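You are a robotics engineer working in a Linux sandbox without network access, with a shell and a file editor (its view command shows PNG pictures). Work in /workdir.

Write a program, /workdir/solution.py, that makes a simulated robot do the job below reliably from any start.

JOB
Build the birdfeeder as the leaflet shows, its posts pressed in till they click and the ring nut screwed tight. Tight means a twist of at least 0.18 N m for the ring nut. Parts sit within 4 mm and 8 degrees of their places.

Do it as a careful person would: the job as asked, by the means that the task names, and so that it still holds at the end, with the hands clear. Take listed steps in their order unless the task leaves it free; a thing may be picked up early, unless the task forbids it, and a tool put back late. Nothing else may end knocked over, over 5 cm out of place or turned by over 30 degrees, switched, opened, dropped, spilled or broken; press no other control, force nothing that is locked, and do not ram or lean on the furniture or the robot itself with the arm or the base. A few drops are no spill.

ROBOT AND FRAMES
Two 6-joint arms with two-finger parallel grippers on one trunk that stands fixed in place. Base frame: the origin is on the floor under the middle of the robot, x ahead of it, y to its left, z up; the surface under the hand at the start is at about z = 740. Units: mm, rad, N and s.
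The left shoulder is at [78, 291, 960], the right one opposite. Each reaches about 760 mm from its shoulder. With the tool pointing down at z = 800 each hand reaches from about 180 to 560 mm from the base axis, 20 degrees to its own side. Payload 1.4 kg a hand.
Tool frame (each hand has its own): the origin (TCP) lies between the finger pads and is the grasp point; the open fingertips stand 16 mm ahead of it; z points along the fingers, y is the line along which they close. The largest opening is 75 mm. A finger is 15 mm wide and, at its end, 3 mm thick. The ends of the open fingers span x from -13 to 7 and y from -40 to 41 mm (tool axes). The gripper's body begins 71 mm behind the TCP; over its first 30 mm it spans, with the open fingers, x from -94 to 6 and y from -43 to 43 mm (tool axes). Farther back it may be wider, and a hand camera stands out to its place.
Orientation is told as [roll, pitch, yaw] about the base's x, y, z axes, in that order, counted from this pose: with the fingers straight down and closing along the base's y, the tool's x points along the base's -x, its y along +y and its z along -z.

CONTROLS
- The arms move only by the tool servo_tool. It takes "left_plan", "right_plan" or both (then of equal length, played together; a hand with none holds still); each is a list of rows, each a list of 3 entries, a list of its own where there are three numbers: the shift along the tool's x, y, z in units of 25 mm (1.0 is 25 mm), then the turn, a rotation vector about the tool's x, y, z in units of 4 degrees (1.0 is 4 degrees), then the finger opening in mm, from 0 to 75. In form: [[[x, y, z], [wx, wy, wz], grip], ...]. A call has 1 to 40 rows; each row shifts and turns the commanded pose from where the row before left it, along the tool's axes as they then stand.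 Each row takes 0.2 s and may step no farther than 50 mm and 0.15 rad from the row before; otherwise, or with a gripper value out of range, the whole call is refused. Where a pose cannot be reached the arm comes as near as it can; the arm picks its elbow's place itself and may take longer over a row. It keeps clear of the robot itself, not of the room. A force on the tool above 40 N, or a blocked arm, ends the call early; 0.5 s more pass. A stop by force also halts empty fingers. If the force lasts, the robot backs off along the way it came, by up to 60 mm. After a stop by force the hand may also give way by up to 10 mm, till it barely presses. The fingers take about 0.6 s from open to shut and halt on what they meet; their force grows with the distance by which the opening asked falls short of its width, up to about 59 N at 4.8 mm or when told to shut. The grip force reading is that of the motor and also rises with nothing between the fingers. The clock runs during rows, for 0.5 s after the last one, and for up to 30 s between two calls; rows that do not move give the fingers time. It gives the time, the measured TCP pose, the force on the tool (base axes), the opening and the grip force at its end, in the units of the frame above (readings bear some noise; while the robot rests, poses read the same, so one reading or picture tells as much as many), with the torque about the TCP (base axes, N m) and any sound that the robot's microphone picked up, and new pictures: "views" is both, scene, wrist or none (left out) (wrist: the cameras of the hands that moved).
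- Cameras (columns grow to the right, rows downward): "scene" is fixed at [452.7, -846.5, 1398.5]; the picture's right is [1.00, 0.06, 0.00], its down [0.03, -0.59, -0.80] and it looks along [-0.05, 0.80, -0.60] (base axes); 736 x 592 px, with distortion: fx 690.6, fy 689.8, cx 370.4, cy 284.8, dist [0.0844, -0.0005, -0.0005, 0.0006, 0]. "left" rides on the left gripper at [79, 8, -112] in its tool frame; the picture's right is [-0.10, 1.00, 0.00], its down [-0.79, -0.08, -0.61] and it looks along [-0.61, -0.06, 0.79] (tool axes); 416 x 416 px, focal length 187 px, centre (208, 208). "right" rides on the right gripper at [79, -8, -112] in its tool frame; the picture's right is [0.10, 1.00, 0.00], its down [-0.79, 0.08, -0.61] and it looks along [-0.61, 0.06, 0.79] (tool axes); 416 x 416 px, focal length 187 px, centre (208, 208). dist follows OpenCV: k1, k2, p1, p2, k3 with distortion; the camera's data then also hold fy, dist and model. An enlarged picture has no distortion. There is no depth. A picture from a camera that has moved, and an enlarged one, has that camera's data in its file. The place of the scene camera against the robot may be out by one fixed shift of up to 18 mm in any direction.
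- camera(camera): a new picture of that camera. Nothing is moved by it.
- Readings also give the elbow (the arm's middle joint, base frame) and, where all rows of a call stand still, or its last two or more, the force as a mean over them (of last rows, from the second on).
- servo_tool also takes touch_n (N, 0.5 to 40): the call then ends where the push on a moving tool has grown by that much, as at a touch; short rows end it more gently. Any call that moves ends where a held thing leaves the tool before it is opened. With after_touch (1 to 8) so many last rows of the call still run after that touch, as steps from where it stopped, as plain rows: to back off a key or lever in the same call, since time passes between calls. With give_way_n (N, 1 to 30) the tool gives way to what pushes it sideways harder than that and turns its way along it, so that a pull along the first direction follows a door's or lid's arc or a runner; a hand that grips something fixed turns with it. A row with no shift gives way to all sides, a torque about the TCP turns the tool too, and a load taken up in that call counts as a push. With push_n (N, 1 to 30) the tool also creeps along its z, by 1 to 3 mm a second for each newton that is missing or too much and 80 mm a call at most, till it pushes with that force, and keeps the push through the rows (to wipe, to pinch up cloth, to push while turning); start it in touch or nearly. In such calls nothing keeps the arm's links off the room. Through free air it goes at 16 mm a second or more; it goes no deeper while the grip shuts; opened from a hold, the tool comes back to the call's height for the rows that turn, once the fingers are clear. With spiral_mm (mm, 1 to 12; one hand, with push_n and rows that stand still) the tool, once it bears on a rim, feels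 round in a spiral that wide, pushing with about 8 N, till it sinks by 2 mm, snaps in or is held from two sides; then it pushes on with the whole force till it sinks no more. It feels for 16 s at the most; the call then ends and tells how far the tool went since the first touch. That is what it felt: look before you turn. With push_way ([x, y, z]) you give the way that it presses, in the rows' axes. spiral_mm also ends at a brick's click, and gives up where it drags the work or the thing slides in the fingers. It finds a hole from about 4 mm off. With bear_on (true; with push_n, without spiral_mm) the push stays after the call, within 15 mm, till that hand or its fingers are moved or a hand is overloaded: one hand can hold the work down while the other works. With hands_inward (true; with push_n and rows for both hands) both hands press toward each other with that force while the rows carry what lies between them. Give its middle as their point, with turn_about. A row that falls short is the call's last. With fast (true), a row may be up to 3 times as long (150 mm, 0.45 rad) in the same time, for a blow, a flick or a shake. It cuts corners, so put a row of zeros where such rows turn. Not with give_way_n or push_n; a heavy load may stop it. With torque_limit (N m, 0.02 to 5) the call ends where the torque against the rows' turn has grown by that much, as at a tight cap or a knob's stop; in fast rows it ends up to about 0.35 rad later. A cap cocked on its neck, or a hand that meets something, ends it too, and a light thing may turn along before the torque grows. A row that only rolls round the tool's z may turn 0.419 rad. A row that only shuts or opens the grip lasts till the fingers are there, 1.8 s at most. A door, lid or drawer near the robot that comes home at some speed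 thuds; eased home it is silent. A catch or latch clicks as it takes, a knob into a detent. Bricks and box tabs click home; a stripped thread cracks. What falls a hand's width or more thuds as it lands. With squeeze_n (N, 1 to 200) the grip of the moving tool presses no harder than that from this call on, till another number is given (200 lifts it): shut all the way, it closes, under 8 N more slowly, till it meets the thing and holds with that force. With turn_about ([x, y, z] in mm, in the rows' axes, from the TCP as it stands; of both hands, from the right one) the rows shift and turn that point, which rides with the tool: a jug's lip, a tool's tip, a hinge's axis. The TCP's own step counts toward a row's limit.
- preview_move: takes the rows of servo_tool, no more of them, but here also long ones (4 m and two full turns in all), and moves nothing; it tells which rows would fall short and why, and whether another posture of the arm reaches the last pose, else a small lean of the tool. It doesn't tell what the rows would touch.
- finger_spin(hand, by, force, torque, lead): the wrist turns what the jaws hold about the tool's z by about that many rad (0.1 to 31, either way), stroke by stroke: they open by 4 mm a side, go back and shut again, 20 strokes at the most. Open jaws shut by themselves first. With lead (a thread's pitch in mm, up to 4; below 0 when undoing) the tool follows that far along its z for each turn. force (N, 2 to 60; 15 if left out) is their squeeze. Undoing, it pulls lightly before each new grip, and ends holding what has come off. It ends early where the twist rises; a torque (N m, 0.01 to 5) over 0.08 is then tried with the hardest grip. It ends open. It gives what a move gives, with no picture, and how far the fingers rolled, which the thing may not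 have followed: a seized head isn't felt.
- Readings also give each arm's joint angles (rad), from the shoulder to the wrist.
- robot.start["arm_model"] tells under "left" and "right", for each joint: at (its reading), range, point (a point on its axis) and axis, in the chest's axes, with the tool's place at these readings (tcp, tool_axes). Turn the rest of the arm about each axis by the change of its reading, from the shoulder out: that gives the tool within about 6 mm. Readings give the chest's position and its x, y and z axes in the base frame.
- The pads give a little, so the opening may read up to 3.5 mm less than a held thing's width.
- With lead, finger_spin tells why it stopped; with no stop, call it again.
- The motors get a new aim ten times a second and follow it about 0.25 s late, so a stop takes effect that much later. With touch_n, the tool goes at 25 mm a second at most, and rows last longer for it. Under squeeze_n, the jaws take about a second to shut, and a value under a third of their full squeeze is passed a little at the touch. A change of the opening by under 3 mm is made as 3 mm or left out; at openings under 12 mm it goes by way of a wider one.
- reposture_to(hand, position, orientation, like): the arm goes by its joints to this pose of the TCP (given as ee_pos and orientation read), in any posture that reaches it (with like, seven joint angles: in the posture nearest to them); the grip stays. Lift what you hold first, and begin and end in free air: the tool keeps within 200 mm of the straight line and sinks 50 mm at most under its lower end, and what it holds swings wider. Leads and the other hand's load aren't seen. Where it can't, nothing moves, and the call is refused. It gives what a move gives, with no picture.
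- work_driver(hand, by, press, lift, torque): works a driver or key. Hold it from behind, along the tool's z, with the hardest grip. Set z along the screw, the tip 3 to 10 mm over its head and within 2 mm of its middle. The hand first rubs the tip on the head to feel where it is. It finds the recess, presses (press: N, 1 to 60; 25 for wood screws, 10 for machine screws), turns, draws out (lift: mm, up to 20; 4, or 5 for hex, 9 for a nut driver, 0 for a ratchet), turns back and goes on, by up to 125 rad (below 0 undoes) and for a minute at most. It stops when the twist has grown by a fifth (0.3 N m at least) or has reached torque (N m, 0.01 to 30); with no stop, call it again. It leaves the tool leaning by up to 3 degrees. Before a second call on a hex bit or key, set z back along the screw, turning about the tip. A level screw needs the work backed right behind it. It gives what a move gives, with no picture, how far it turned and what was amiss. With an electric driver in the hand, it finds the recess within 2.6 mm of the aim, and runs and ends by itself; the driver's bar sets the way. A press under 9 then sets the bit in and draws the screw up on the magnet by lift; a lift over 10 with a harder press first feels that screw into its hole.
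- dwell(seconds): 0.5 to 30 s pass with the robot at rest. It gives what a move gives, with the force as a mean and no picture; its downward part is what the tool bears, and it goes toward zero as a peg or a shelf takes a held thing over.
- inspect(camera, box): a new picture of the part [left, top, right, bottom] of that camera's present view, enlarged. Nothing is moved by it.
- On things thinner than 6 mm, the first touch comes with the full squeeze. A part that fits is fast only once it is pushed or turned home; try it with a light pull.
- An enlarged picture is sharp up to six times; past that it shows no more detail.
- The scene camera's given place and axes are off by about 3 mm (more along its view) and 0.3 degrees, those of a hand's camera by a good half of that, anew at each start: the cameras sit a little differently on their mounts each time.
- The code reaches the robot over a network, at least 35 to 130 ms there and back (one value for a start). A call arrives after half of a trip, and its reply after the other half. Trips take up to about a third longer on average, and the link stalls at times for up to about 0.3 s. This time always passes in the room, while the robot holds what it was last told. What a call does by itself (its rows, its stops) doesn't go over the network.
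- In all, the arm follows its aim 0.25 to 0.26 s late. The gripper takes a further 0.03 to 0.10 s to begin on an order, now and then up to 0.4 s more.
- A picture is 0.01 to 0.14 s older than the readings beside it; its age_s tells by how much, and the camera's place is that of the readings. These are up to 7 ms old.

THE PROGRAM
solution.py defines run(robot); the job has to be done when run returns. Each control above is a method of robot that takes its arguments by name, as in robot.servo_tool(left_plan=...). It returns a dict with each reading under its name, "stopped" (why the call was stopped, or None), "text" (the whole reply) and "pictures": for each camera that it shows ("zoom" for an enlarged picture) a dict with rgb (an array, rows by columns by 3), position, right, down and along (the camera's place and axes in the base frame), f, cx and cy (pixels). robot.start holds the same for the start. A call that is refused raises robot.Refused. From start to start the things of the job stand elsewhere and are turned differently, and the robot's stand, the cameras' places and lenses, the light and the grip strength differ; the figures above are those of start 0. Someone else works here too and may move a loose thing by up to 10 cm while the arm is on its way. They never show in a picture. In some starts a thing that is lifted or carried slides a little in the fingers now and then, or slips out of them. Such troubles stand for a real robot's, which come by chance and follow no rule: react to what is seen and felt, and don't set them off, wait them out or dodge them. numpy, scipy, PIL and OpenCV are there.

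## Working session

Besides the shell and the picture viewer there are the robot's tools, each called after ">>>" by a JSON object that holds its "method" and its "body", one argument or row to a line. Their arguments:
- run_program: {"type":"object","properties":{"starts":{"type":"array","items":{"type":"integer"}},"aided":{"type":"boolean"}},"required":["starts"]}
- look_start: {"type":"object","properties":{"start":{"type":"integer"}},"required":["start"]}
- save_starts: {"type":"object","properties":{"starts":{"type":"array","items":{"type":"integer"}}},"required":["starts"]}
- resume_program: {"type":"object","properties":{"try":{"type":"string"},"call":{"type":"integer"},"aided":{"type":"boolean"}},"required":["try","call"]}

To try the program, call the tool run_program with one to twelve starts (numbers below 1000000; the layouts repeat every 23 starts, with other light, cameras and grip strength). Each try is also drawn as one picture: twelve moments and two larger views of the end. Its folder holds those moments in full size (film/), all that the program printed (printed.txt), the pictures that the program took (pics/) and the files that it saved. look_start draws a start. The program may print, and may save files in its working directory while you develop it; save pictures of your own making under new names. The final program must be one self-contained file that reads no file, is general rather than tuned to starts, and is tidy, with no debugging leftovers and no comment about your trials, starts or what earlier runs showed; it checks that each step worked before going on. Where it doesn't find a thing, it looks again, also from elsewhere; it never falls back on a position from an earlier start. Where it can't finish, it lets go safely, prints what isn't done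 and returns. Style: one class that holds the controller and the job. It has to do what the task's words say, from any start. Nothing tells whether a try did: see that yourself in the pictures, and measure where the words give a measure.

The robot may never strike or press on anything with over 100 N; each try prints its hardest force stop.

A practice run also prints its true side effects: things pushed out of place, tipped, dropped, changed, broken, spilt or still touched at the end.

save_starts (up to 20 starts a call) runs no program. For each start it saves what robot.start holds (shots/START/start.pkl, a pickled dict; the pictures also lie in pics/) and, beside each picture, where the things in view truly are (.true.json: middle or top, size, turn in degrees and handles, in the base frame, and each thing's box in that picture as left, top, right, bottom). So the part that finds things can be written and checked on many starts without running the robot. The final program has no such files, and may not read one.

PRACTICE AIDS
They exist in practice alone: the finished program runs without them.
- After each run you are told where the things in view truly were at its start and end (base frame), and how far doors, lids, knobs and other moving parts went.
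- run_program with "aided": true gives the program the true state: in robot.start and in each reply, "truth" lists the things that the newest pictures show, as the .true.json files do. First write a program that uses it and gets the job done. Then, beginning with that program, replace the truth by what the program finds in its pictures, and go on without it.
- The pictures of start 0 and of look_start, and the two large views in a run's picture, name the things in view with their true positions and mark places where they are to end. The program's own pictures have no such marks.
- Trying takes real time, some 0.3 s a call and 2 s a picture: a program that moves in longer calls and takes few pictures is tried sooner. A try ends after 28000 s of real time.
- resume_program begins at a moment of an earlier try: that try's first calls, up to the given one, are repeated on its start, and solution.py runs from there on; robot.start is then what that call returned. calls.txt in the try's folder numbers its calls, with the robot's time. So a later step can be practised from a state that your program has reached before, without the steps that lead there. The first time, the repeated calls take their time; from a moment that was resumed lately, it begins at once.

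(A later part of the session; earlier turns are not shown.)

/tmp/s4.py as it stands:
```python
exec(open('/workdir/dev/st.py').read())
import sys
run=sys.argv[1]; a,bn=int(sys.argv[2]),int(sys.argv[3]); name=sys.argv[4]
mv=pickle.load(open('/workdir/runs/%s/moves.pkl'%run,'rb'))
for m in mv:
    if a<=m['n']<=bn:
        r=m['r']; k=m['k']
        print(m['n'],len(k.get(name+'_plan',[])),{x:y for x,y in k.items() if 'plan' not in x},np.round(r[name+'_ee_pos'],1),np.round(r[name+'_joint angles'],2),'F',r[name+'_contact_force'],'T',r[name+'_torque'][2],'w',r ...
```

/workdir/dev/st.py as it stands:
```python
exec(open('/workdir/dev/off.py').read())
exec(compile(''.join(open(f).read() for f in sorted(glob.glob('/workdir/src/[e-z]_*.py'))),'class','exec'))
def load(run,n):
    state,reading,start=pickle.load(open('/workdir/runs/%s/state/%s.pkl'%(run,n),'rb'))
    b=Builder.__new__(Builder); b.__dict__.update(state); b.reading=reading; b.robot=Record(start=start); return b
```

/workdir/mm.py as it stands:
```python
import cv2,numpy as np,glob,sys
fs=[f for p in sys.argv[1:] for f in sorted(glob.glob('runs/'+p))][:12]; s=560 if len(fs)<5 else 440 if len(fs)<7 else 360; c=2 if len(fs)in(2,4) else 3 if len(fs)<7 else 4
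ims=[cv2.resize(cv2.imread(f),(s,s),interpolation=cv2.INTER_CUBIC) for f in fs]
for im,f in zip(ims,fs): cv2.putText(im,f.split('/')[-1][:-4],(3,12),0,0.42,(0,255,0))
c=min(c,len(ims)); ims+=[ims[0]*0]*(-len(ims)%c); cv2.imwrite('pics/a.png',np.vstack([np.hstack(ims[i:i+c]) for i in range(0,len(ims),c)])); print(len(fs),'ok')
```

```bash
cd /workdir; grep -c BUG runs/050_*/log.txt | grep -v ":0"; cat top.sh; ./top.sh 050_start28 roof 60 170
```

```text
#!/bin/bash
# top.sh RUN KIND [n]: log from the first install of KIND
awk "/install $2/{f=1} f" runs/$1/log.txt | grep -v "measure_load $\|-> None\|CHECKPOINT\|line_up $\|offset\|watch  $\|take $\|plan  *$\|grasp $\|lower $\|enter $\|seated $\|redirect" | sed -E 's/ lag.*//; s/ [0-9]+s [0-9]*w\]/]/; s/ +/ /g; s/\[ /[/g; s/ \]/]/g; s/([0-9]\.[0-9])[0-9]/\1/g' | cut -c1-${4:-150} | head -${3:-60}
[730] install roof
[730] search ['base', 'rack', 'roof'] 
[730] plan roof
[730] plan left v9.6 [686.0 392.6] 11/45/0 -> [0. 0.] -39/44/0 rel 0.0 grip [-2.6 2.7 63.7]
[733] fit measure roof q0.8 140 [-2.3 0.4 -0.2 -0.0 0.2 0.2]
[736] fit measure roof q0.8 159 [1.0 -2.6 -0.6 -0. 0. -0.4]
[738] fit measure roof q0.8 158 [0.2 -0.6 -0.2 0.0 -0.0 -0.0]
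[742] held 29.0 [-0.4 -0. -1.1 -0. 0. -0.]
[748] fit fit_feeder base q0.8 356 [-0.0 1.0 -0.0 0.2 0.0 0.2]
[748] eye [-119.7 -251.2 225.5] 64/49/0
[749] fit fit_feeder base q0.0 0 [0. 0. 0. -0. -0. 0.]
[750] fit fit_feeder base q0.8 353 [-0.0 -0.0 -0.0 0.0 0.0 0.0]
[750] seen None [3.5 5.2 95.7] rot [1.2 1.3 -0.1] F [3.4, -1.2, -1.3]
[751] step<line_up [0.1 1.0 92.0] rot [0.3 -0.1 -0.2] F [5.8, -3.1, 0.7]
[752] fit fit_feeder base q0.0 0 [0. 0. 0. 0. -0. 0.]
[753] fit fit_feeder base q0.8 336 [-0.0 -0.0 -0.0 0. 0. 0.0]
[753] seen None [-0.1 1.1 90.2] rot [-3.4 -3.7 -0.4] F [5.8, -3.1, 0.7]
[754] step<enter [-2.7 -0.9 88.1] rot [-0.7 -0.8 -0.2] F [-4.8, 3.5, -5.5]
[755] fit fit_feeder base q0.0 0 [0. 0. 0. -0. 0. 0.]
[756] fit fit_feeder base q0.8 319 [0.0 0.0 -0.0 0.0 0.0 0.0]
[756] seen None [-1.2 -3.7 86.7] rot [-1.4 -1. -0.5] F [-4.8, 3.5, -5.5]
[757] step<enter [1.1 0.6 82.5] rot [0. 0.1 -0.2] F [2.8, -1.6, -1.0]
[758] fit fit_feeder base q0.0 0 [0. 0. 0. 0. -0. 0.]
[759] fit fit_feeder base q0.8 305 [-0.0 -0.0 -0.0 0.0 0. 0.0]
[759] seen None [1.3 0.3 80.3] rot [-0.2 0.0 -0.1] F [2.8, -1.6, -1.0]
[760] step<enter [-1.2 0.2 84.7] rot [-0.0 0.1 0.1] F [2.1, -0.5, 0.3]
[761] fit fit_feeder base q0.0 0 [0. 0. 0. -0. -0. -0.]
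[762] fit fit_feeder base q0.8 308 [0. -0.0 -0.0 0. 0. -0.0]
[762] seen None [-0.6 -1.2 82.7] rot [-0.2 -0.0 -0.0] F [2.1, -0.5, 0.3]
[763] step<enter [0.3 0.4 84.7] rot [0.0 -0.0 0.0] F [2.2, -0.5, -0.5]
[764] fit fit_feeder base q0.0 0 [0. 0. 0. 0. -0. 0.]
[765] fit fit_feeder base q0.8 311 [0.0 0.0 -0.0 0. 0. 0.0]
[765] seen None [0.7 -0.4 82.9] rot [-0.1 -0.0 0.0] F [2.2, -0.5, -0.5]
[766] glide<enter [0.9 -1.1 68.9] rot [-0.1 -0.2 0.0] F [4.5, -2.5, 1.1]
[767] reply {'stopped': "stopped in row 8 (left hand): the force on the tool changed by as much as was asked; the commanded pose now lies on the row's line, as far along 
[767] glide<lower [2.6 -1.9 38.3] rot [-0.1 -0.8 0.0] F [-4.2, 2.3, -3.2]
[769] reply {'stopped': "stopped in row 4 (left hand): the force on the tool changed by as much as was asked; the commanded pose now lies on the row's line, as far along 
[769] glide<lower [3.2 -0.7 31.2] rot [-0.0 -0.4 -0.3] F [-4.2, 2.1, -2.8]
[771] reply {'stopped': "stopped in row 3 (left hand): the force on the tool changed by as much as was asked; the commanded pose now lies on the row's line, as far along 
[771] glide<lower [3.3 -0.4 30.1] rot [0.0 -0.8 -0.0] F [-5.4, 2.2, 0.0]
[773] reply {'stopped': "stopped in row 6 (left hand): the force on the tool changed by as much as was asked; the commanded pose now lies on the row's line, as far along 
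[773] glide<lower [4.2 0.6 2.7] rot [0. -0.4 -0.0] F [-4.1, 1.9, 0.0]
[774] let_go base
[778] fit seated roof q0.2 43 [-1.1 1.5 -2.9 1.7 -1.6 -3.3]
[779] fit seated roof q0.3 72 [1.3 1.2 3.7 0.6 1.3 -0.2]
[782] fit fit_feeder crown q0.6 149 [-0.7 8.3 0.3 1.5 1.3 -6.4]
[783] fit seated roof q0.7 135 [-0.3 0.2 0.3 0.2 0.6 -0.5]
[783] -> True
[783] install washer
[783] search ['base', 'rack', 'washer'] 
[783] plan washer
[783] plan left v8.8 [268.9 102.4] -90/24/0 -> [0. 0.] -30/22/0 rel 0.0 grip [-0.0 2.7 18.2]
[785] fit measure washer q0.9 82 [0.2 0.3 -0.6 -0.0 0.1 -0.]
[788] fit measure washer q0.9 80 [1.2 1.3 -0.6 0.0 0.0 -0.]
[791] held 24.4 [0.5 0. -0.7 0. -0. -0.]
[795] fit fit_feeder crown q0.7 156 [-1.5 2.4 0.1 0.4 0.8 -0.8]
[797] fit fit_feeder crown q0.7 145 [2.7 -1.1 -0.3 -0.0 -0.1 -1.0]
[797] eye [-237.1 -114.3 31.4] 24/73/0
[798] fit fit_feeder crown q0.6 76 [0. 0.2 0.1 -0.1 0.0 -0.1]
[799] fit fit_feeder crown q0.5 47 [-0.1 -0.1 0.5 0.0 0.0 -0.0]
```

```bash
cd /workdir && timeout 300 python3 dev/replay.py 050 28:roof 2>&1 | cut -c1-170; cp pics/a.png pics/b.png; python3 /tmp/s4.py 050_start28 765 778 left | cut -c1-200; python3 mm.py '050_start28/v/0778*jpg' '050_start28/v/0779*jpg' '050_start28/v/0782*jpg' '050_start28/v/0765*jpg'
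```

```text
start28 roof 748 new [4.0 4.9 95.2] old [3.6 5.3 95.8] G [-1.1 0.0 -2.3 0.1 -0.0 0.8] q 0.00/0 0.69/98|0.84/349 0.92/167 chi 0>0 #0 
start28 roof 751 new [0.0 1.0 90.1] old [-0.2 1.2 90.3] G [2.2 -0.4 -4.7 0.6 -5.3 0.6] q 0.00/0 0.67/109|0.83/336 0.95/172 chi 3>3 #0 
start28 roof 754 new [-1.1 -3.8 86.7] old [-1.2 -3.7 86.8] G [2.9 0.1 -4.7 1.1 -6.0 0.5] q 0.00/0 0.66/119|0.82/319 0.92/165 chi 3>3 #0 
start28 roof 757 new [1.4 0.3 80.3] old [1.3 0.4 80.3] G [3.2 0.1 -4.8 1.1 -6.4 0.4] q 0.00/0 0.72/128|0.81/305 0.92/166 chi 3>3 #0 
start28 roof 760 new [-0.5 -1.2 82.8] old [-0.6 -1.3 82.7] G [3.5 0.1 -5.0 1.2 -6.8 0.4] q 0.00/0 0.68/122|0.81/308 0.87/157 chi 2>2 #0 
start28 roof 763 new [0.8 -0.4 83.1] old [0.7 -0.4 83.0] G [3.6 0.1 -5.1 1.1 -7.0 0.4] q 0.00/0 0.68/122|0.82/313 0.83/150 chi 2>2 #0 try [1.0 -1.1 69.0] IN
766 4 {'touch_n': 8} [ 431.7   58.2 1020.2] [ 0.56  0.2   0.    1.56  0.69  1.49 -0.1 ] F [4.5, -2.5, 1.1] T -0.02 w 28.8
767 12 {'touch_n': 12} [431.8  59.4 989.6] [ 0.56  0.19  0.    1.69  0.56  1.5  -0.1 ] F [-4.2, 2.3, -3.2] T -0.01 w 28.2
768 13 {} [431.1  59.1 989.5] [ 0.56  0.2   0.    1.68  0.57  1.49 -0.12] F [4.8, -3.1, 0.2] T -0.07 w 28.2
769 7 {'touch_n': 12} [430.9  59.6 982.4] [ 0.56  0.19  0.    1.71  0.54  1.49 -0.11] F [-4.2, 2.1, -2.8] T -0.02 w 28.2
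770 13 {} [430.4  59.  982.8] [ 0.56  0.2   0.    1.7   0.55  1.5  -0.11] F [5.4, -2.9, -0.2] T -0.02 w 28.2
771 6 {'touch_n': 12} [430.2  59.6 981.3] [ 0.56  0.19  0.    1.72  0.53  1.5  -0.11] F [-5.4, 2.2, 0.0] T 0.03 w 28.2
772 13 {} [429.6  60.2 978.3] [ 0.56  0.2   0.    1.73  0.53  1.49 -0.1 ] F [0.2, 0.1, -2.8] T -0.02 w 28.2
773 6 {'touch_n': 12} [429.4  60.  953.9] [ 0.56  0.2   0.    1.82  0.43  1.49 -0.1 ] F [-4.1, 1.9, 0.0] T -0.02 w 28.2
774 13 {} [431.1  59.7 953. ] [ 0.56  0.21  0.    1.82  0.42  1.49 -0.1 ] F [4.3, -0.6, 2.4] T -0.05 w 28.2
775 1 {'squeeze_n': 200} [431.5  60.2 952.9] [ 0.55  0.21  0.    1.82  0.42  1.49 -0.11] F [0.6, 0.1, -0.2] T 0.01 w 36.3
776 2 {} [431.5  60.2 952.9] [ 0.55  0.21  0.    1.82  0.42  1.49 -0.11] F [-0.6, 0.0, -0.4] T 0.0 w 36.3
777 9 {} [ 428.3   59.5 1053.1] [ 0.56  0.21  0.    1.41  0.84  1.49 -0.1 ] F [-4.2, 2.4, -2.9] T 0.01 w 36.3
4 ok
```

```bash
cd /workdir && wc -l src/*.py && ls runs | tail -15
```

```text
   197 src/a_geom.py
   260 src/b_models.py
   326 src/c_vision.py
   222 src/d_plan.py
   430 src/e_class.py
   406 src/f_job.py
    84 src/g_nut.py
   151 src/h_main.py
  2076 total
049_start7
049_start8
049_start9
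050_start23
050_start24
050_start25
050_start26
050_start27
050_start28
050_start29
050_start30
050_start31
050_start32
050_start33
050_start34
```

```bash
cd /workdir && cat src/f_job.py
```

```text
    # ------------------------------------------------------------ measuring parts

    def measure(self, arm, thing):
        """Finds anew, from close by, where a thing is that is to be taken. If it is gone from there, looks for it."""
        body, middle = thing.holder or thing, SHAPES[thing.kind].middle
        shape, parts = self.whole(body)
        view = self.look_at(arm, body.kind, [body.pose], 10)
        view = shadowless(view) if thing.kind == 'nut' else view
        aloft = thing.grip is not None
        tilt = 5 if aloft else {'nut': 10, 'rack': 1}.get(body.kind, 2)
        found = locate([view], shape, body.pose if aloft else rested(body.kind, body.pose), (8, 8, 3, tilt, tilt, 6),
                       self.screens(*parts), carry(inv(body.pose) @ thing.pose, middle), 12)
        if thing.kind == 'nut':
            found = fit([view], shape, rested('nut', found.pose), (3, 3, 0.3, 0.3, 0.3, 3), self.screens(thing), 6)
        if found.quality > 0.55 and found.count > 25:
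            self.move(body, found.pose)
            if body is not thing:
                body, found = thing, locate([view], SHAPES[thing.kind], thing.pose, (0.5, 0.5, 0.5, 2, 2, 1),
                                            self.screens(thing), np.zeros(3), 1)
        if found.quality < 0.5 and found.seen > 40:
            if not aloft:
                self.refind(body, arm)
            raise RuntimeError('the %s was not where it had been' % body.kind)

    def fit_feeder(self, view, spread, anchor, slide):
        """Fits the base, with the posts that are fast in it, to a view; slide is how many mm to search.
        For a load that goes on above the roof, it is the end of the rod that counts."""
        shape, parts = self.whole(self.base)
        loads = [(SHAPES[arm.load.kind], self.load_pose(arm)) for arm in self.arms if arm.load]
        found = locate([view], shape, self.base.pose, spread, self.screens(*parts) + loads, anchor, slide)
        if loads and shape.low[2] > RIM and slide < 10:
            end = fit([view], ROD_END, found.pose, (0.4, 0.4, 0.1, 0.1, 0.1, 0.1), self.screens(self.base) + loads, 0, anchor)
            found.pose = end.pose if end.quality > 0.55 and end.count > 12 else found.pose
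        return found

    def base_seen(self, arm, point):
        """Where this arm's camera has the base, with most care for a point in the base's frame."""
        points = np.array([(125 * i, 125 * j, 10) for i, j in CORNERS] + [point + (0, 0, 20)])
        found = self.fit_feeder(self.look(arm, carry(self.base.pose, points)), (10, 10, 4, 1.3, 1.3, 3), point, 18)
        if found.quality < 0.6 or found.count < 50:
            raise RuntimeError('the base was not where it had been')
        return found.pose

    def load_pose(self, arm):
        return self.tool(arm) @ inv(arm.load.grip)

    def close_up(self, arm, plan):
        """A picture of the load and of the guide below it."""
        points = np.vstack([carry(self.load_pose(plan.arm), np.vstack(hulls(SHAPES[plan.thing.kind]))),
                            carry(self.base.pose, plan.mouth - (0, 0, 20))])
        if plan.thing.kind == 'roof':
            points = np.vstack([points, carry(self.base.pose, [(90 * i, 90 * j, 0) for i, j in CORNERS])])
        return self.look(arm, padded(points, 12))

    def fit_load(self, plan, view, start, spread, usual, reaches=NEAR):
        """Fits the load's pose in the tool's frame to a view. Where the quality falls short of the usual one,
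        the load may have slid or swung between the fingers."""
        back, shape = inv(self.tool(plan.arm)), SHAPES[plan.thing.kind]
        view = Record(**{**vars(view), 'camera': back @ view.camera, 'balls': placed_balls(back, view.balls)})
        screens, anchor = [(other, back @ where) for other, where in self.standing()], plan.grip[:3, 3]
        best = first = fit([view], shape, start, spread, screens, 0, anchor, reaches)
        for k in range(90):
            slide, swing, enough = (2.3 * k ** 0.5, 0.1, usual - 0.07) if k < 50 else (k % 7, 0.7, min(usual - 0.07, 0.62))
            if first.seen < 25 or best.quality > enough:
                break
            slid = (shift(slide * cos(2.4 * k), 0, slide * sin(2.4 * k)) @ about(1, swing * sin(1.7 * k)) @ start
                    @ about(2, radians(3 * spread[3]) * sin(2.9 * k)))
            best = max(best, fit([view], shape, slid, spread, screens, 6, anchor, FAR), key=worth)
        best = best if worth(best) > 1.15 * worth(first) else first
        return best if best.quality > 0.5 and best.count > 15 else fit([], shape, start, spread, anchor=anchor)

    def squared(self, plan, load):
        """A pose of the load in the tool's frame, without what the flat pads don't allow. A round part may roll."""
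        anchor = shift(*plan.grip[:3, 3])
        planned = inv(plan.grip) @ anchor
        step = gap(planned, load @ anchor)
        roll = about(2, step[3:] @ load[:3, 2] * (KINDS[plan.thing.kind].play > 1))
        return nudged(planned, step * (1, 0, 1, 0, 1, 0), planned[:3, 3]) @ inv(anchor) @ roll

    def side_view(self, plan):
        """The other hand's picture of the load, placed by the feeder in it, and the fit that places it."""
        view = self.close_up(self.other(plan.arm), plan)
        view.camera = self.base.pose @ plan.eye
        found = self.fit_feeder(view, (1.5, 1.5, 1, 0.15, 0.15, 0.5), plan.mouth, 4)
        if found.quality < 0.5:
            found = self.fit_feeder(view, (5, 5, 3, 1, 1, 2), plan.mouth, 12)
        if found.quality < 0.45:
            raise RuntimeError('the feeder is not where it had been')
        plan.eye = inv(found.pose) @ view.camera
        view.camera = self.base.pose @ plan.eye
        return view, found

    def measure_load(self, plan):
        """Finds how the load stands to its place. Each hand's camera tells what lies across its line of sight."""
        arm, thing, play = plan.arm, plan.thing, KINDS[plan.thing.kind].play
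        own, tool, start = self.close_up(arm, plan), self.tool(arm), self.squared(plan, inv(thing.grip))
        base = self.fit_feeder(own, (2.5, 2.5, 2, 0.2, 0.2, 0.5), plan.mouth, 5)
        if base.quality < 0.45 or base.count < 20 or thing.kind == 'roof':
            if base.seen > 80 and thing.kind != 'roof':
                raise RuntimeError('the feeder is not where it had been')
            base = fit([], SHAPES['base'], self.base.pose, (6, 6, 4, 0.5, 0.5, 0.5), anchor=plan.mouth)
        self.move(self.base, base.pose)
        spread, loose = (2.5, 0.3, 2.5, play, 2, play), (5, 5, 5, 1 + play, 3, 1 + play)
        held = self.fit_load(plan, own, start, spread, plan.usual[0], CLOSE if plan.gauged else NEAR)
        if plan.eye is None:
            if not plan.gauged or norm(gap(start, held.pose)[:3]) > 4:
                thing.grip = inv(held.pose)
            plan.usual[0] = max(held.quality, 0.7)
            return
        side, placing = self.side_view(plan)
        seen = self.fit_load(plan, side, start if plan.gauged else self.squared(plan, held.pose), loose, plan.usual[1])
        if not seen.count and (not held.count or not base.count):
            raise RuntimeError('the %s cannot be seen in the hand' % thing.kind)
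        foot = (tool @ held.pose)[:3, 3]
        bias = np.diag(np.r_[[0.3] * 3, radians([play] * 3)] ** 2)
        of_base, of_eye = doubt_at(base, foot), doubt_at(placing, foot) + depth_doubt(side, foot, 3) + bias

        def joint(near, far):
            of_load, miss = doubt_at(near, foot, tool) + depth_doubt(own, foot, 1.5), gap(tool @ near.pose, tool @ far.pose)
            pull = np.linalg.solve(of_base + of_load + of_eye + doubt_at(far, foot, tool), miss) * bool(far.count)
            return Record(base=nudged(base.pose, -of_base @ pull, foot), load=nudged(tool @ near.pose, of_load @ pull, foot),
                          value=1.3 * worth(near) / (worth(held) + 1) + worth(far) / (worth(seen) + 1) - pull @ miss / 30,
                          discord=pull @ miss, qualities=[max(near.quality, 0.7), max(far.quality, 0.7)],DBG=(near,far))

        options = [joint(held, seen)]
        if options[0].discord > 8:
            ray = unit(held.pose[:3, 3] - arm.mount[:3, 3])
            options += [joint(self.fit_load(plan, own, self.squared(plan, pose), spread, 0, CLOSE), seen)
                        for pose in (start, seen.pose, inv(tool) @ options[0].load)]
            options += [joint(held, self.fit_load(plan, side, shift(*ray * depth) @ held.pose, loose, 0, CLOSE))
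                        for depth in range(-6, 7, 2)]
        best = max(options, key=lambda option: option.value)
        self.DBG=(options,best,base,placing,own,side)
        self.move(self.base, best.base)
        thing.grip, plan.gauged, plan.usual = inv(best.load) @ tool, True, best.qualities
        if norm((thing.grip - plan.grip)[:3, 3]) > 20:
            raise RuntimeError('the %s cannot be seen in the hand' % thing.kind)

    def lookouts(self, plan, height):
        """Poses of the other hand from which it sees the load from the side at this height, the best first."""
        arm, eye, kind = plan.arm, self.other(plan.arm), KINDS[plan.thing.kind]
        shape, where = SHAPES[plan.thing.kind], self.base.pose @ shift(z=height) @ plan.place
        tools = np.array([self.goal(plan, height) for height in (height, plan.release, kind.clear + 25)])
        if merit(arm.model, tools[:1], plan.width, self.obstacles())[0] == -np.inf:
            return []
        balls = arm_balls(arm.model, joints_for(arm.model, tools), hand_balls(arm.side, plan.width))
        own = unit(where[:3, 3] - (tools[0] @ arm.mount)[:3, 3])
        gazes = self.gazes(eye, where[:3, 3], (260, 310, 370, 440), range(-10, 80, 12), (-0.6, 0, 0.6), alone=True)
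        steepness = 0.3 if plan.mouth[2] < POST_TOP else 0
        values, lens, others = np.zeros(len(gazes)), self.lens(eye), np.vstack(balls)
        for k, tool in enumerate(gazes):
            mine = arm_balls(eye.model, joints_for(eye.model, tool), hand_balls(eye.side, 75))
            room = (cdist(mine[:, :3], others[:, :3]) - mine[:, 3:] - others[:, 3]).min()
            view = Record(**{**vars(lens), 'camera': tool @ eye.mount}, balls=balls[0], rgb=np.zeros((PICTURE, PICTURE)))
            ray = where[:3, 3] - view.camera[:3, 3]
            angle = norm(np.cross(unit(ray), own))
            if room > 25 and unit(ray)[2] < -steepness and angle > 0.4:
                seen = len(samples(view, shape, where, self.standing())[0])
                values[k] = min(room / 25 - 1, 1) * (seen > 20) * seen * angle * np.sqrt(np.hypot(*ray[:2])) / norm(ray)
        return gazes[np.argsort(-values)[:np.count_nonzero(values)]]

    def watch(self, plan, gazes):
        """Brings the other hand to the first of the poses from which it can make out the base."""
        eye = self.other(plan.arm)
        for tool in self.random.permutation(gazes[:20])[:3] if self.failures else gazes[:12:4]:
            try:
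                self.travel(eye, tool)
                plan.eye = inv(self.base_seen(eye, plan.mouth)) @ self.lens(eye).camera
                return
            except RuntimeError:
                continue
        if len(gazes) and self.failures < 3:
            raise RuntimeError('the %s cannot be watched' % plan.thing.kind)
        self.park(eye)

    # ------------------------------------------------------------ taking and placing

    def plan(self, things, places, kind=None, bonus=0, without=(), arms=None):
        """The best way to take one of the things and to bring it to one of the places in the base's frame."""
        best = Record(value=-np.inf, thing=None)
        for thing, arm in product(things, arms or self.arms):
            obstacles, ways = self.obstacles(None, thing, *without), ways_to_take(thing.kind, thing.pose, not kind)
            taking = pick_merits(arm.model, ways, thing.kind, thing.pose,
                                 obstacles if thing.grip is None else self.obstacles(arm, thing))
            good = np.flatnonzero(taking > -np.inf)
            if len(good) and len(places):
                placing, release = place_merits(arm.model, ways.grips[good], ways.widths[good],
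                                                self.base.pose @ places, obstacles, kind)
                value = taking[good, None] + placing + bonus + self.whim((len(good), 1))
                i, j = np.unravel_index(value.argmax(), value.shape)
                if value[i, j] > best.value:
                    best = Record(value=value[i, j], thing=thing, arm=arm, pick=ways.picks[good[i]], place=places[j],
                                  grip=ways.grips[good[i]], width=ways.widths[good[i]], release=release[i, j],
                                  relay=kind is None)
        return best

    def whim(self, size):
        """Chance values that grow with the setbacks, so that a way that failed isn't chosen again and again."""
        return 0.7 * self.failures * self.random.normal(size=size)

    def free_spots(self, thing, aloft=False):
        """Poses in the base's frame where the thing could lie as it lay, or be held upright in the air."""
        shape = SHAPES[thing.kind]
        heights, ideal = ((150, 210), (340, 60)) if aloft else ((10,), (380, 250))
        spots = np.array(list(product(range(260, 561, 50), range(-520, 521, 65), TABLE + np.array(heights))))
        room = np.min([distance(other, carry(inv(where), spots)) for other, where in self.standing(thing)], 0)
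        spots = spots[room > norm(shape.high - shape.low) / 2 + 25]
        spots = spots[np.argsort(norm(np.abs(spots[:, :2]) - ideal, axis=1))[:16]]
        rest = np.eye(4) if aloft else rested(thing.kind, thing.pose)
        rest, spots = shift(*-carry(rest, shape.middle) * (1, 1, aloft)) @ rest, spots * (1, 1, aloft)
        return (inv(self.base.pose) @ shift(*spots.T)[:, None] @ yaws(360, 30) @ rest).reshape(-1, 4, 4)

    def stopovers(self, thing, places, carrier):
        """Poses to which an arm may bring the thing so that it can be taken on to one of the places, and how well.
        A perch can't stand by itself, so it is passed to the other hand in the air."""
        aloft, obstacles = thing.kind == 'perch', self.obstacles(None, thing)
        spots = self.free_spots(thing, aloft)
        ways, onward = ways_to_take(thing.kind, self.base.pose @ spots[0]), np.full(len(spots), -np.inf)
        for arm in [self.other(carrier)] if aloft else self.arms:
            placing = place_merits(arm.model, ways.grips, ways.widths, self.base.pose @ places, obstacles,
                                   thing.kind)[0].max(1) - ways.costs
            good = np.argsort(-placing)[:min(np.isfinite(placing).sum(), 40)]
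            taking = place_merits(arm.model, ways.picks[good], ways.widths[good] + 5, self.base.pose @ spots, obstacles)[0]
            onward = np.maximum(onward, (taking + placing[good, None]).max(0, initial=-np.inf))
        good = np.argsort(-onward)[:min(np.isfinite(onward).sum(), 150 if aloft else 40)]
        return spots[good], onward[good]

    def approach(self, plan):
        """Brings the open fingers round the thing. Returns the pose that they were meant to reach."""
        arm, thing = plan.arm, plan.thing
        arm.opening = opening_for(plan.width)
        above = headroom(thing.kind, thing.pose, thing.pose @ plan.pick)
        self.travel(arm, shift(z=max(above + 15, HOVER)) @ thing.pose @ plan.pick)
        for attempt in range(5):
            self.measure(arm, thing)
            tool = thing.pose @ plan.pick
            if attempt and norm((tool - self.tool(arm))[:2, 3]) < 1.5 + 0.5 * attempt:
                break
            if not attempt:
                self.reach(arm, shift(z=above + 9) @ tool, 12)
            self.step(arm, shift(z=above) @ tool, 12 if attempt else 0, 0.9)
        if above > 16:
            self.step(arm, shift(z=8) @ tool)
        tips = carry(tool, [(7, 0, 16), (-6, 0, 16)])[:, 2].min()
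        if tips < TABLE + 3:
            self.step(arm, shift(z=TABLE - 1 - tips) @ tool)
        for _ in range(3):
            if (self.tool(arm) - tool)[2, 3] > 1.2:
                self.step(arm, tool)
        return tool

    def grasp(self, plan):
        arm, thing = plan.arm, plan.thing
        tool = self.approach(plan)
        self.set_fingers(arm, 0, 12 if thing.kind == 'cup' else 200)
        self.play(arm, [arm.aim] * 2)
        if not self.holding(plan):
            thing.lost = thing.holder is None and thing.grip is None
            raise RuntimeError('the %s was not gripped well' % thing.kind)
        thing.grip = plan.grip @ shift(*(inv(tool) @ self.tool(arm))[:3, 3] * (1, 0, 1))
        self.task, arm.load, self.other(arm).load, thing.holder = plan, thing, None, None

    def take(self, plan):
        arm = plan.arm
        self.park(self.other(arm))
        self.grasp(plan)
        above = shift(z=HOVER) @ self.tool(arm)
        if self.glide(arm, shift(z=18) @ arm.aim, 6) or self.reach(arm, above) or not self.holding(plan):
            raise RuntimeError('the %s did not come up with the hand' % plan.thing.kind)

    def hand_over(self, plan):
        """Holds the load out, and takes it with the other hand."""
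        giver, taker, thing = plan.arm, self.other(plan.arm), plan.thing
        self.park(taker)
        self.travel(giver, self.goal(plan, 0))
        thing.pose = self.load_pose(giver)
        onward = self.plan([thing], np.vstack(self.places(thing.kind)), thing.kind, arms=[taker])
        if not onward.thing:
            raise RuntimeError('the other hand cannot take the %s' % thing.kind)
        self.grasp(onward)
        self.set_fingers(giver, plan.width + 12)
        self.reach(giver, self.tool(giver) @ shift(z=-60), 10)

    def holding(self, plan):
        return max(plan.width - 4.5, 1) < self.width(plan.arm) < plan.width + 3

    def goal(self, plan, height):
        """The tool's pose with the load so high above its place."""
        return self.base.pose @ shift(z=height) @ plan.place @ plan.thing.grip

    def offset(self, plan):
        """Where the load's foot is, from its place, in the base's axes."""
        return (inv(self.base.pose) @ self.load_pose(plan.arm) - plan.place)[:3, 3]

    def line_up(self, plan):
        """Brings the load over its guide, and the other hand to where it sees both from the side."""
        arm, kind = plan.arm, KINDS[plan.thing.kind]
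        plan.mouth = carry(plan.place, (0, 0, SHAPES[plan.thing.kind].low[2] + kind.mouth))
        plan.eye, plan.gauged, plan.usual, plan.clicks = None, False, [0.95, 0.95], self.clicks
        self.park(self.other(arm))
        for height in (kind.mouth + 5, kind.clear + 50, kind.clear + 110):
            gazes = self.lookouts(plan, height)
            if len(gazes):
                break
        self.travel(arm, self.goal(plan, max(height * bool(len(gazes)), kind.clear + 20)))
        if not self.holding(plan):
            raise RuntimeError('the %s has left the hand' % plan.thing.kind)
        if plan.thing.kind != 'roof':
            self.move(self.base, self.base_seen(arm, plan.mouth))
        self.watch(plan, gazes)
        self.measure_load(plan)
        if height > kind.clear + 20:
            plan.eye = None
        arm.free_height = self.goal(plan, kind.clear + 20)[2, 3]
        self.step(arm, self.goal(plan, kind.mouth + 9))
        self.measure_load(plan)

    def enter(self, plan):
        """Brings the load into the mouth of its guide."""
        arm, mouth, inside = plan.arm, KINDS[plan.thing.kind].mouth, KINDS[plan.thing.kind].inside
        self.step(arm, self.goal(plan, mouth + 2.5))
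        for attempt in range(24):
            if not self.holding(plan):
                break
            self.measure_load(plan)
            if norm(self.offset(plan)[:2]) < 0.8 + 0.1 * attempt:
                aim = arm.aim
                self.glide(arm, shift(z=inside - 2.5 - self.offset(plan)[2]) @ aim, 5, touch_n=8)
                if self.offset(plan)[2] < inside:
                    return
                self.play(arm, [shift(z=height) @ aim for height in (12, 12, 6, 0)])
            else:
                self.step(arm, self.goal(plan, mouth + 2.5), 12, 0.8)
        raise RuntimeError('the %s does not go in' % plan.thing.kind)

    def lower(self, plan):
        """Slides the load down its guide, to where it is let go, and rocks it where it catches.
        The roof is always rocked, so that its boss drops into the frame."""
        arm, kind = plan.arm, plan.thing.kind
        lag = joints_for(arm.plain, arm.aim) - joints_for(arm.model, self.goal(plan, self.offset(plan)[2]))

        def aims(height, sway, turn):
            loads = np.array([shift(sway * sin(a), sway * sin(2 * a), height) @ plan.place @ about(2, turn * sin(a))
                              for a in np.linspace(0, 2 * pi, 13)])
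            return links(arm.plain, joints_for(arm.model, self.base.pose @ loads @ plan.thing.grip) + lag)[3]

        def home():
            return self.clicks > plan.clicks or self.offset(plan)[2] < plan.release + (5 if kind == 'post' else 2)

        for attempt in range(6):
            self.glide(arm, aims(plan.release - 2 - 1.5 * attempt, 0, 0)[0], 6, touch_n=12)
            if kind == 'roof' or not home():
                self.play(arm, aims(self.offset(plan)[2] - 3, 0 if home() else 2 + attempt / 2,
                                    radians(KINDS[kind].play + 1)))
            if not self.holding(plan):
                break
            if home():
                return
        raise RuntimeError('the %s does not slide home' % kind)

    def press(self, plan):
        """Presses the load down till there has been a further click, and keeps the soft wrist from swerving."""
        arm, start = plan.arm, plan.arm.aim
        for _ in range(9):
            step = winding(arm.model, self.joints(arm), self.load_pose(arm)[:3, 3], (0, 0, -4))
            step += self.lack(arm, self.goal(plan, self.offset(plan)[2])) * (0, 0, 0, 0.7, 0.7, 0.7)
            if self.clicks > plan.clicks or self.creep(arm, step):
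                break
        self.glide(arm, start, 5)
        return self.clicks > plan.clicks

    def let_go(self, plan, holder):
        arm, thing = plan.arm, plan.thing
        away = self.goal(plan, KINDS[thing.kind].clear + 20 if holder else HOVER)
        self.set_fingers(arm, max(plan.width + 7, KINDS[thing.kind].berth if holder else 0))
        self.play(arm, [arm.aim] * 2)
        arm.load, thing.grip, thing.holder, thing.pose = None, None, holder, self.base.pose @ plan.place
        self.reach(arm, away, 12)

    def seated(self, plan):
        """Whether a part that was let go can be seen in its place, by one hand or the other."""
        shape, thing = BARREL if plan.thing.kind == 'nut' else SHAPES[plan.thing.kind], plan.thing
        for attempt, arm in enumerate([plan.arm, self.other(plan.arm)] * 2):
            if attempt > 1:
                self.park(self.other(arm))
                if not self.face(arm, carry(thing.pose, shape.high * (0, 0, 1) + (0, 0, 8)), (240, 290, 340), 10):
                    continue
                self.move(self.base, self.base_seen(arm, plan.place[:3, 3]))
            elif attempt and plan.eye is None:
                continue
            view = self.look(arm, padded(carry(thing.pose, np.vstack(hulls(shape))), 14))
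            if attempt == 1:
                view.camera = self.base.pose @ plan.eye
            found = locate([view], shape, thing.pose, (2, 2, 2, 1, 1, 1), self.standing(thing), shape.middle, 3)
            if found.quality > 0.6 and found.count >= 15 and norm(found.pivot - carry(thing.pose, shape.middle)) < 6:
                return True
        return False

    def set_down(self, plan):
        """Lays the load on the table."""
        self.travel(plan.arm, self.goal(plan, HOVER))
        self.reach(plan.arm, self.goal(plan, 14), 12)
        self.step(plan.arm, self.goal(plan, 6))
        self.step(plan.arm, self.goal(plan, 0))
        self.let_go(plan, None)
```

```bash
cd /workdir && cat src/g_nut.py src/h_main.py
```

```text
    # ------------------------------------------------------------ screwing the nut

    def nut_height(self, arm, nut):
        """Finds anew where the feeder's top is, and how high the nut stands above the washer.
        Returns None if the nut doesn't show upright on the rod."""
        seat = np.array([0, 0, WASHER_TOP])
        view = self.look(arm, carry(self.base.pose, [seat + (30 * i, 30 * j, z) for i, j in CORNERS for z in (-40, 25)]))
        found = self.fit_feeder(view, (4, 4, 2, 0.7, 0.7, 3), seat, 8)
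        if found.quality < 0.4:
            raise RuntimeError('the roof cannot be made out')
        self.move(self.base, found.pose)
        found = max((locate([view], BARREL, self.base.pose @ shift(z=WASHER_TOP + height), (0.7, 0.7, 2, 1, 1, 0.1),
                            [], np.zeros(3), 1) for height in (0, 3, 6)), key=lambda result: result.count * result.quality)
        if found.quality < 0.5:
            return None
        nut.pose = found.pose
        return (inv(self.base.pose) @ nut.pose)[2, 3] - WASHER_TOP

    def follow(self, arm, joints, **options):
        return self.play(arm, links(arm.plain, np.array(joints))[3], **options)

    def twist(self, arm):
        return self.reading[arm.name + '_torque'][2]

    def rehearse(self, arm, joints):
        """Makes a stroke with open fingers. Returns, along it, the joints' lag and the twist that friction feigns."""
        lags, twists = [np.zeros(6)], []
        for aim in joints:
            self.follow(arm, [aim + lags[-1]])
            lags.append(aim + lags[-1] - self.joints(arm))
            twists.append(self.twist(arm))
        return np.array(lags[1:]), np.array(twists)

    def tighten(self, arm, aims, twists):
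        """Turns on step by step with the hardest grip. Returns whether the twist was reached."""
        self.set_fingers(arm, 0)
        felt = [0]
        for aim, friction in zip(aims, twists):
            self.follow(arm, [aim])
            felt.append(self.twist(arm) - friction)
            if min(felt[-2:]) > TWIST:
                return True
        return False

    def screw(self, nut):
        """Screws the nut down and tight, stroke by stroke. The strokes keep their axis, lest they drag the feeder
        along. After setbacks, a nut that may sit cocked is given a few light strokes to right it."""
        foot = carry(self.base.pose, (0, 0, WASHER_TOP))
        (_, tools), arm = max(((widest_stroke(arm.model, foot, self.obstacles(None, nut)), arm) for arm in self.arms),
                              key=lambda option: option[0][0])
        self.park(self.other(arm))
        arm.opening = STROKE_OPENING
        self.travel(arm, shift(*foot + (0, 0, 40)) @ tools[0])
        self.move(self.base, self.base_seen(arm, np.array([0, 0, WASHER_TOP])))
        self.reach(arm, shift(*nut.pose[:3, 3] + (0, 0, 3)) @ tools[0], 12)
        self.nut_height(arm, nut)
        axis = nut.pose[:3, 3].copy()
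        joints = joints_for(arm.model, shift(*axis) @ tools)
        lags, twists = self.rehearse(arm, joints)
        newton = np.array([winding(arm.model, aim, axis, (0, 0, -1)) for aim in joints])
        tight, snug, blind = False, False, 0
        for _ in range(45):
            self.set_fingers(arm, STROKE_OPENING)
            self.follow(arm, joints[norm((joints - self.joints(arm)) * LEVERS, axis=1).argmin()::-1])
            height = self.nut_height(arm, nut)
            blind = blind + 1 if height is None else 0
            if tight or blind > (4 if self.failures > 1 else 1):
                break
            miss = nut.pose[:3, 3] - axis
            axis += miss * np.r_[[1 - 6 / max(norm(miss[:2]), 6)] * 2, 1]
            joints = joints_for(arm.model, shift(*axis) @ tools)
            self.follow(arm, (joints + lags)[:2])
            self.set_fingers(arm, 0, 15)
            if not blind and height < (1.5 if snug else 0.2):
                tight = self.tighten(arm, (joints + lags + 7 * newton)[2:], twists[2:])
                self.glide(arm, arm.read, 5)
            else:
                snug = self.follow(arm, (joints + lags + 2 * newton)[2:], torque_limit=0.25)
        self.reach(arm, shift(z=45) @ self.tool(arm), 12)
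        if blind:
            raise RuntimeError('the nut cannot be seen on the rod')
        if not tight or height > 1.2:
            raise RuntimeError('the nut is not screwed down tight')

    # ------------------------------------------------------------ the whole job

    def places(self, kind):
        """For each seat for this kind of part that is still empty, the poses in which a part fits it."""
        taken = [thing.pose[:2, 3] for thing in self.all_of(kind) if thing.holder is self.base]
        return [seat @ KINDS[kind].turns for seat in seats(kind)
                if all(norm((self.base.pose @ seat)[:2, 3] - spot) > 10 for spot in taken)]

    def choose(self, kind):
        """What to do next with a part of this kind. The far and the awkward seats are filled first, and a part
        is kept back for a seat that it can only be taken to once the other parts are out of the way.
        A perch that lies on its side goes first, while there is a choice of seats."""
        loose, places = [thing for thing in self.all_of(kind) if thing.holder is not self.base], self.places(kind)
        fallen = [thing for thing in loose if kind == 'perch' and thing.pose[2, 2] < 0.7]
        plans = [self.plan([] if fallen else loose, turns, kind) for turns in places]
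        kept = [self.plan(loose, turns, kind, without=loose).thing
                for turns, plan in zip(places, plans) if not plan.thing and not fallen]
        free = [thing for thing in loose if not any(thing is other for other in kept)]
        for options in [self.plan(free, turns, kind) for turns in places if len(free) < len(loose)], plans:
            if any(plan.thing for plan in options):
                return min((plan for plan in options if plan.thing),
                           key=lambda plan: plan.value - 0.05 * (self.base.pose @ plan.place)[0, 3])
        for thing in fallen or [thing for thing in loose if thing.holder is None]:
            relays = []
            for arm in self.arms:
                spots, onward = self.stopovers(thing, np.vstack(places), arm)
                relays.append(self.plan([thing], spots, bonus=onward, arms=[arm]))
            if any(plan.thing for plan in relays):
                return max(relays, key=lambda plan: plan.value)
        raise RuntimeError('the %s cannot be brought to its place' % kind)

    def redirect(self, plan, places, kind=None, bonus=0):
        """Sends the load to the best of the places, now that it is known how it lies in the fingers."""
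        value, release = place_merits(plan.arm.model, plan.thing.grip[None], np.array([plan.width]),
                                      self.base.pose @ places, self.obstacles(), kind)
        value = value[0] + bonus + self.whim(len(places))
        if np.isfinite(value).any():
            plan.place, plan.release, plan.relay = places[value.argmax()], release[0, value.argmax()], kind is None
        return np.isfinite(value).any()

    def replan(self, plan):
        """Chooses anew where the load is to go: to a seat or, if that keeps failing, to where it can be taken afresh."""
        kind, places = plan.thing.kind, np.vstack(self.places(plan.thing.kind))
        if (self.failures < 4 or kind == 'pane') and self.redirect(plan, places, kind):
            return
        if kind != 'pane':
            spots, onward = self.stopovers(plan.thing, places, plan.arm)
            self.redirect(plan, spots, bonus=onward)

    def put_in(self, plan):
        kind = plan.thing.kind
        self.line_up(plan)
        self.enter(plan)
        self.lower(plan)
        if kind == 'post' and not any(self.press(plan) for _ in range(3)):
            self.flaws.append('a post did not click')
        self.let_go(plan, self.base)
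        if not self.seated(plan):
            if self.strayed(plan.thing):
                raise RuntimeError('the %s did not stay in its place' % kind)
            self.flaws.append('a %s could not be seen in its place' % kind)

    def install(self, kind):
        """Takes a part of this kind and brings it to its seat, or to where it can be taken better."""
        if not self.places(kind):
            return
        if any(arm.load for arm in self.arms):
            if self.failures:
                self.find_base(self.other(self.task.arm))
            self.replan(self.task)
        else:
            lost = [thing for thing in self.things if thing.lost]
            if not self.search(['base', 'rack', kind], lost[0].pose[:2, 3] if lost else (400, 0)):
                raise RuntimeError('a %s cannot be found' % kind)
            self.task = self.choose(kind)
            self.take(self.task)
        (self.put_in if not self.task.relay else self.hand_over if kind == 'perch' else self.set_down)(self.task)

    def fill(self, kind):
        """Fills all the seats for this kind of part."""
        for _ in range(2 * len(seats(kind)) + 5):
            if not self.places(kind):
                return
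            self.persist(self.install, kind)
        raise GivenUp()

    def fasten(self):
        """Screws the nut tight. After setbacks, first makes sure of the feeder and that the nut is still on it."""
        if self.failures:
            self.find_base(self.free_arm(self.base.pose[:3, 3]))
        if self.failures > 1 and self.all_of('nut'):
            self.strayed(self.all_of('nut')[0])
        self.fill('nut')
        self.screw(self.all_of('nut')[0])

    def withdraw(self):
        """Lays down what a hand still holds, and brings both hands clear."""
        if any(arm.load for arm in self.arms):
            self.park(self.other(self.task.arm))
            if not self.redirect(self.task, self.free_spots(self.task.thing)):
                self.task.thing.grip = self.task.grip
                raise RuntimeError('there is no place to lay the %s down' % self.task.thing.kind)
            self.set_down(self.task)
        for arm in self.arms:
            self.park(arm)

    def recover(self):
        """Brings the hands into free air after a step has failed, and notes a load that is gone."""
        for arm in self.arms:
            thing = arm.load
            if thing and not self.holding(self.task):
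                thing.pose, thing.lost = rested(thing.kind, self.load_pose(arm)), True
                thing.grip = arm.load = None
            elif thing and norm((thing.grip - self.task.grip)[:3, 3]) > 12:
                thing.grip = self.task.grip
            if not arm.load and arm.opening < 1 < self.width(arm):
                self.set_fingers(arm, opening_for(self.width(arm)))
            rise = arm.free_height - self.tool(arm)[2, 3]
            if rise > 10:
                self.reach(arm, shift(z=rise) @ self.tool(arm), 10, touch_n=20)

    def persist(self, step, *arguments):
        """Tries a step till it works, and gives up after several setbacks."""
        for self.failures in range(7):
            try:
                return step(*arguments)
            except (RuntimeError, ValueError, IndexError, cv2.error, self.robot.Refused) as trouble:
                print('Setback: %s.' % trouble)
                self.recover()
        raise GivenUp()

    def build(self):
        try:
            self.persist(self.survey)
            for kind in KINDS:
                self.fill(kind)
            self.persist(self.fasten)
        except GivenUp:
            self.flaws += ['%d of the parts "%s" not put in' % (len(self.places(kind)), kind)
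                           for kind in KINDS if self.places(kind)] if self.all_of('base') else ['nothing is built']
            self.flaws.append('the ring nut is not screwed tight')
        try:
            self.persist(self.withdraw)
        except GivenUp:
            self.flaws.append('the hands are not drawn back')
        print('Not done: %s.' % '; '.join(self.flaws) if self.flaws else 'The birdfeeder is built.')


def run(robot):
    Builder(robot).build()
```

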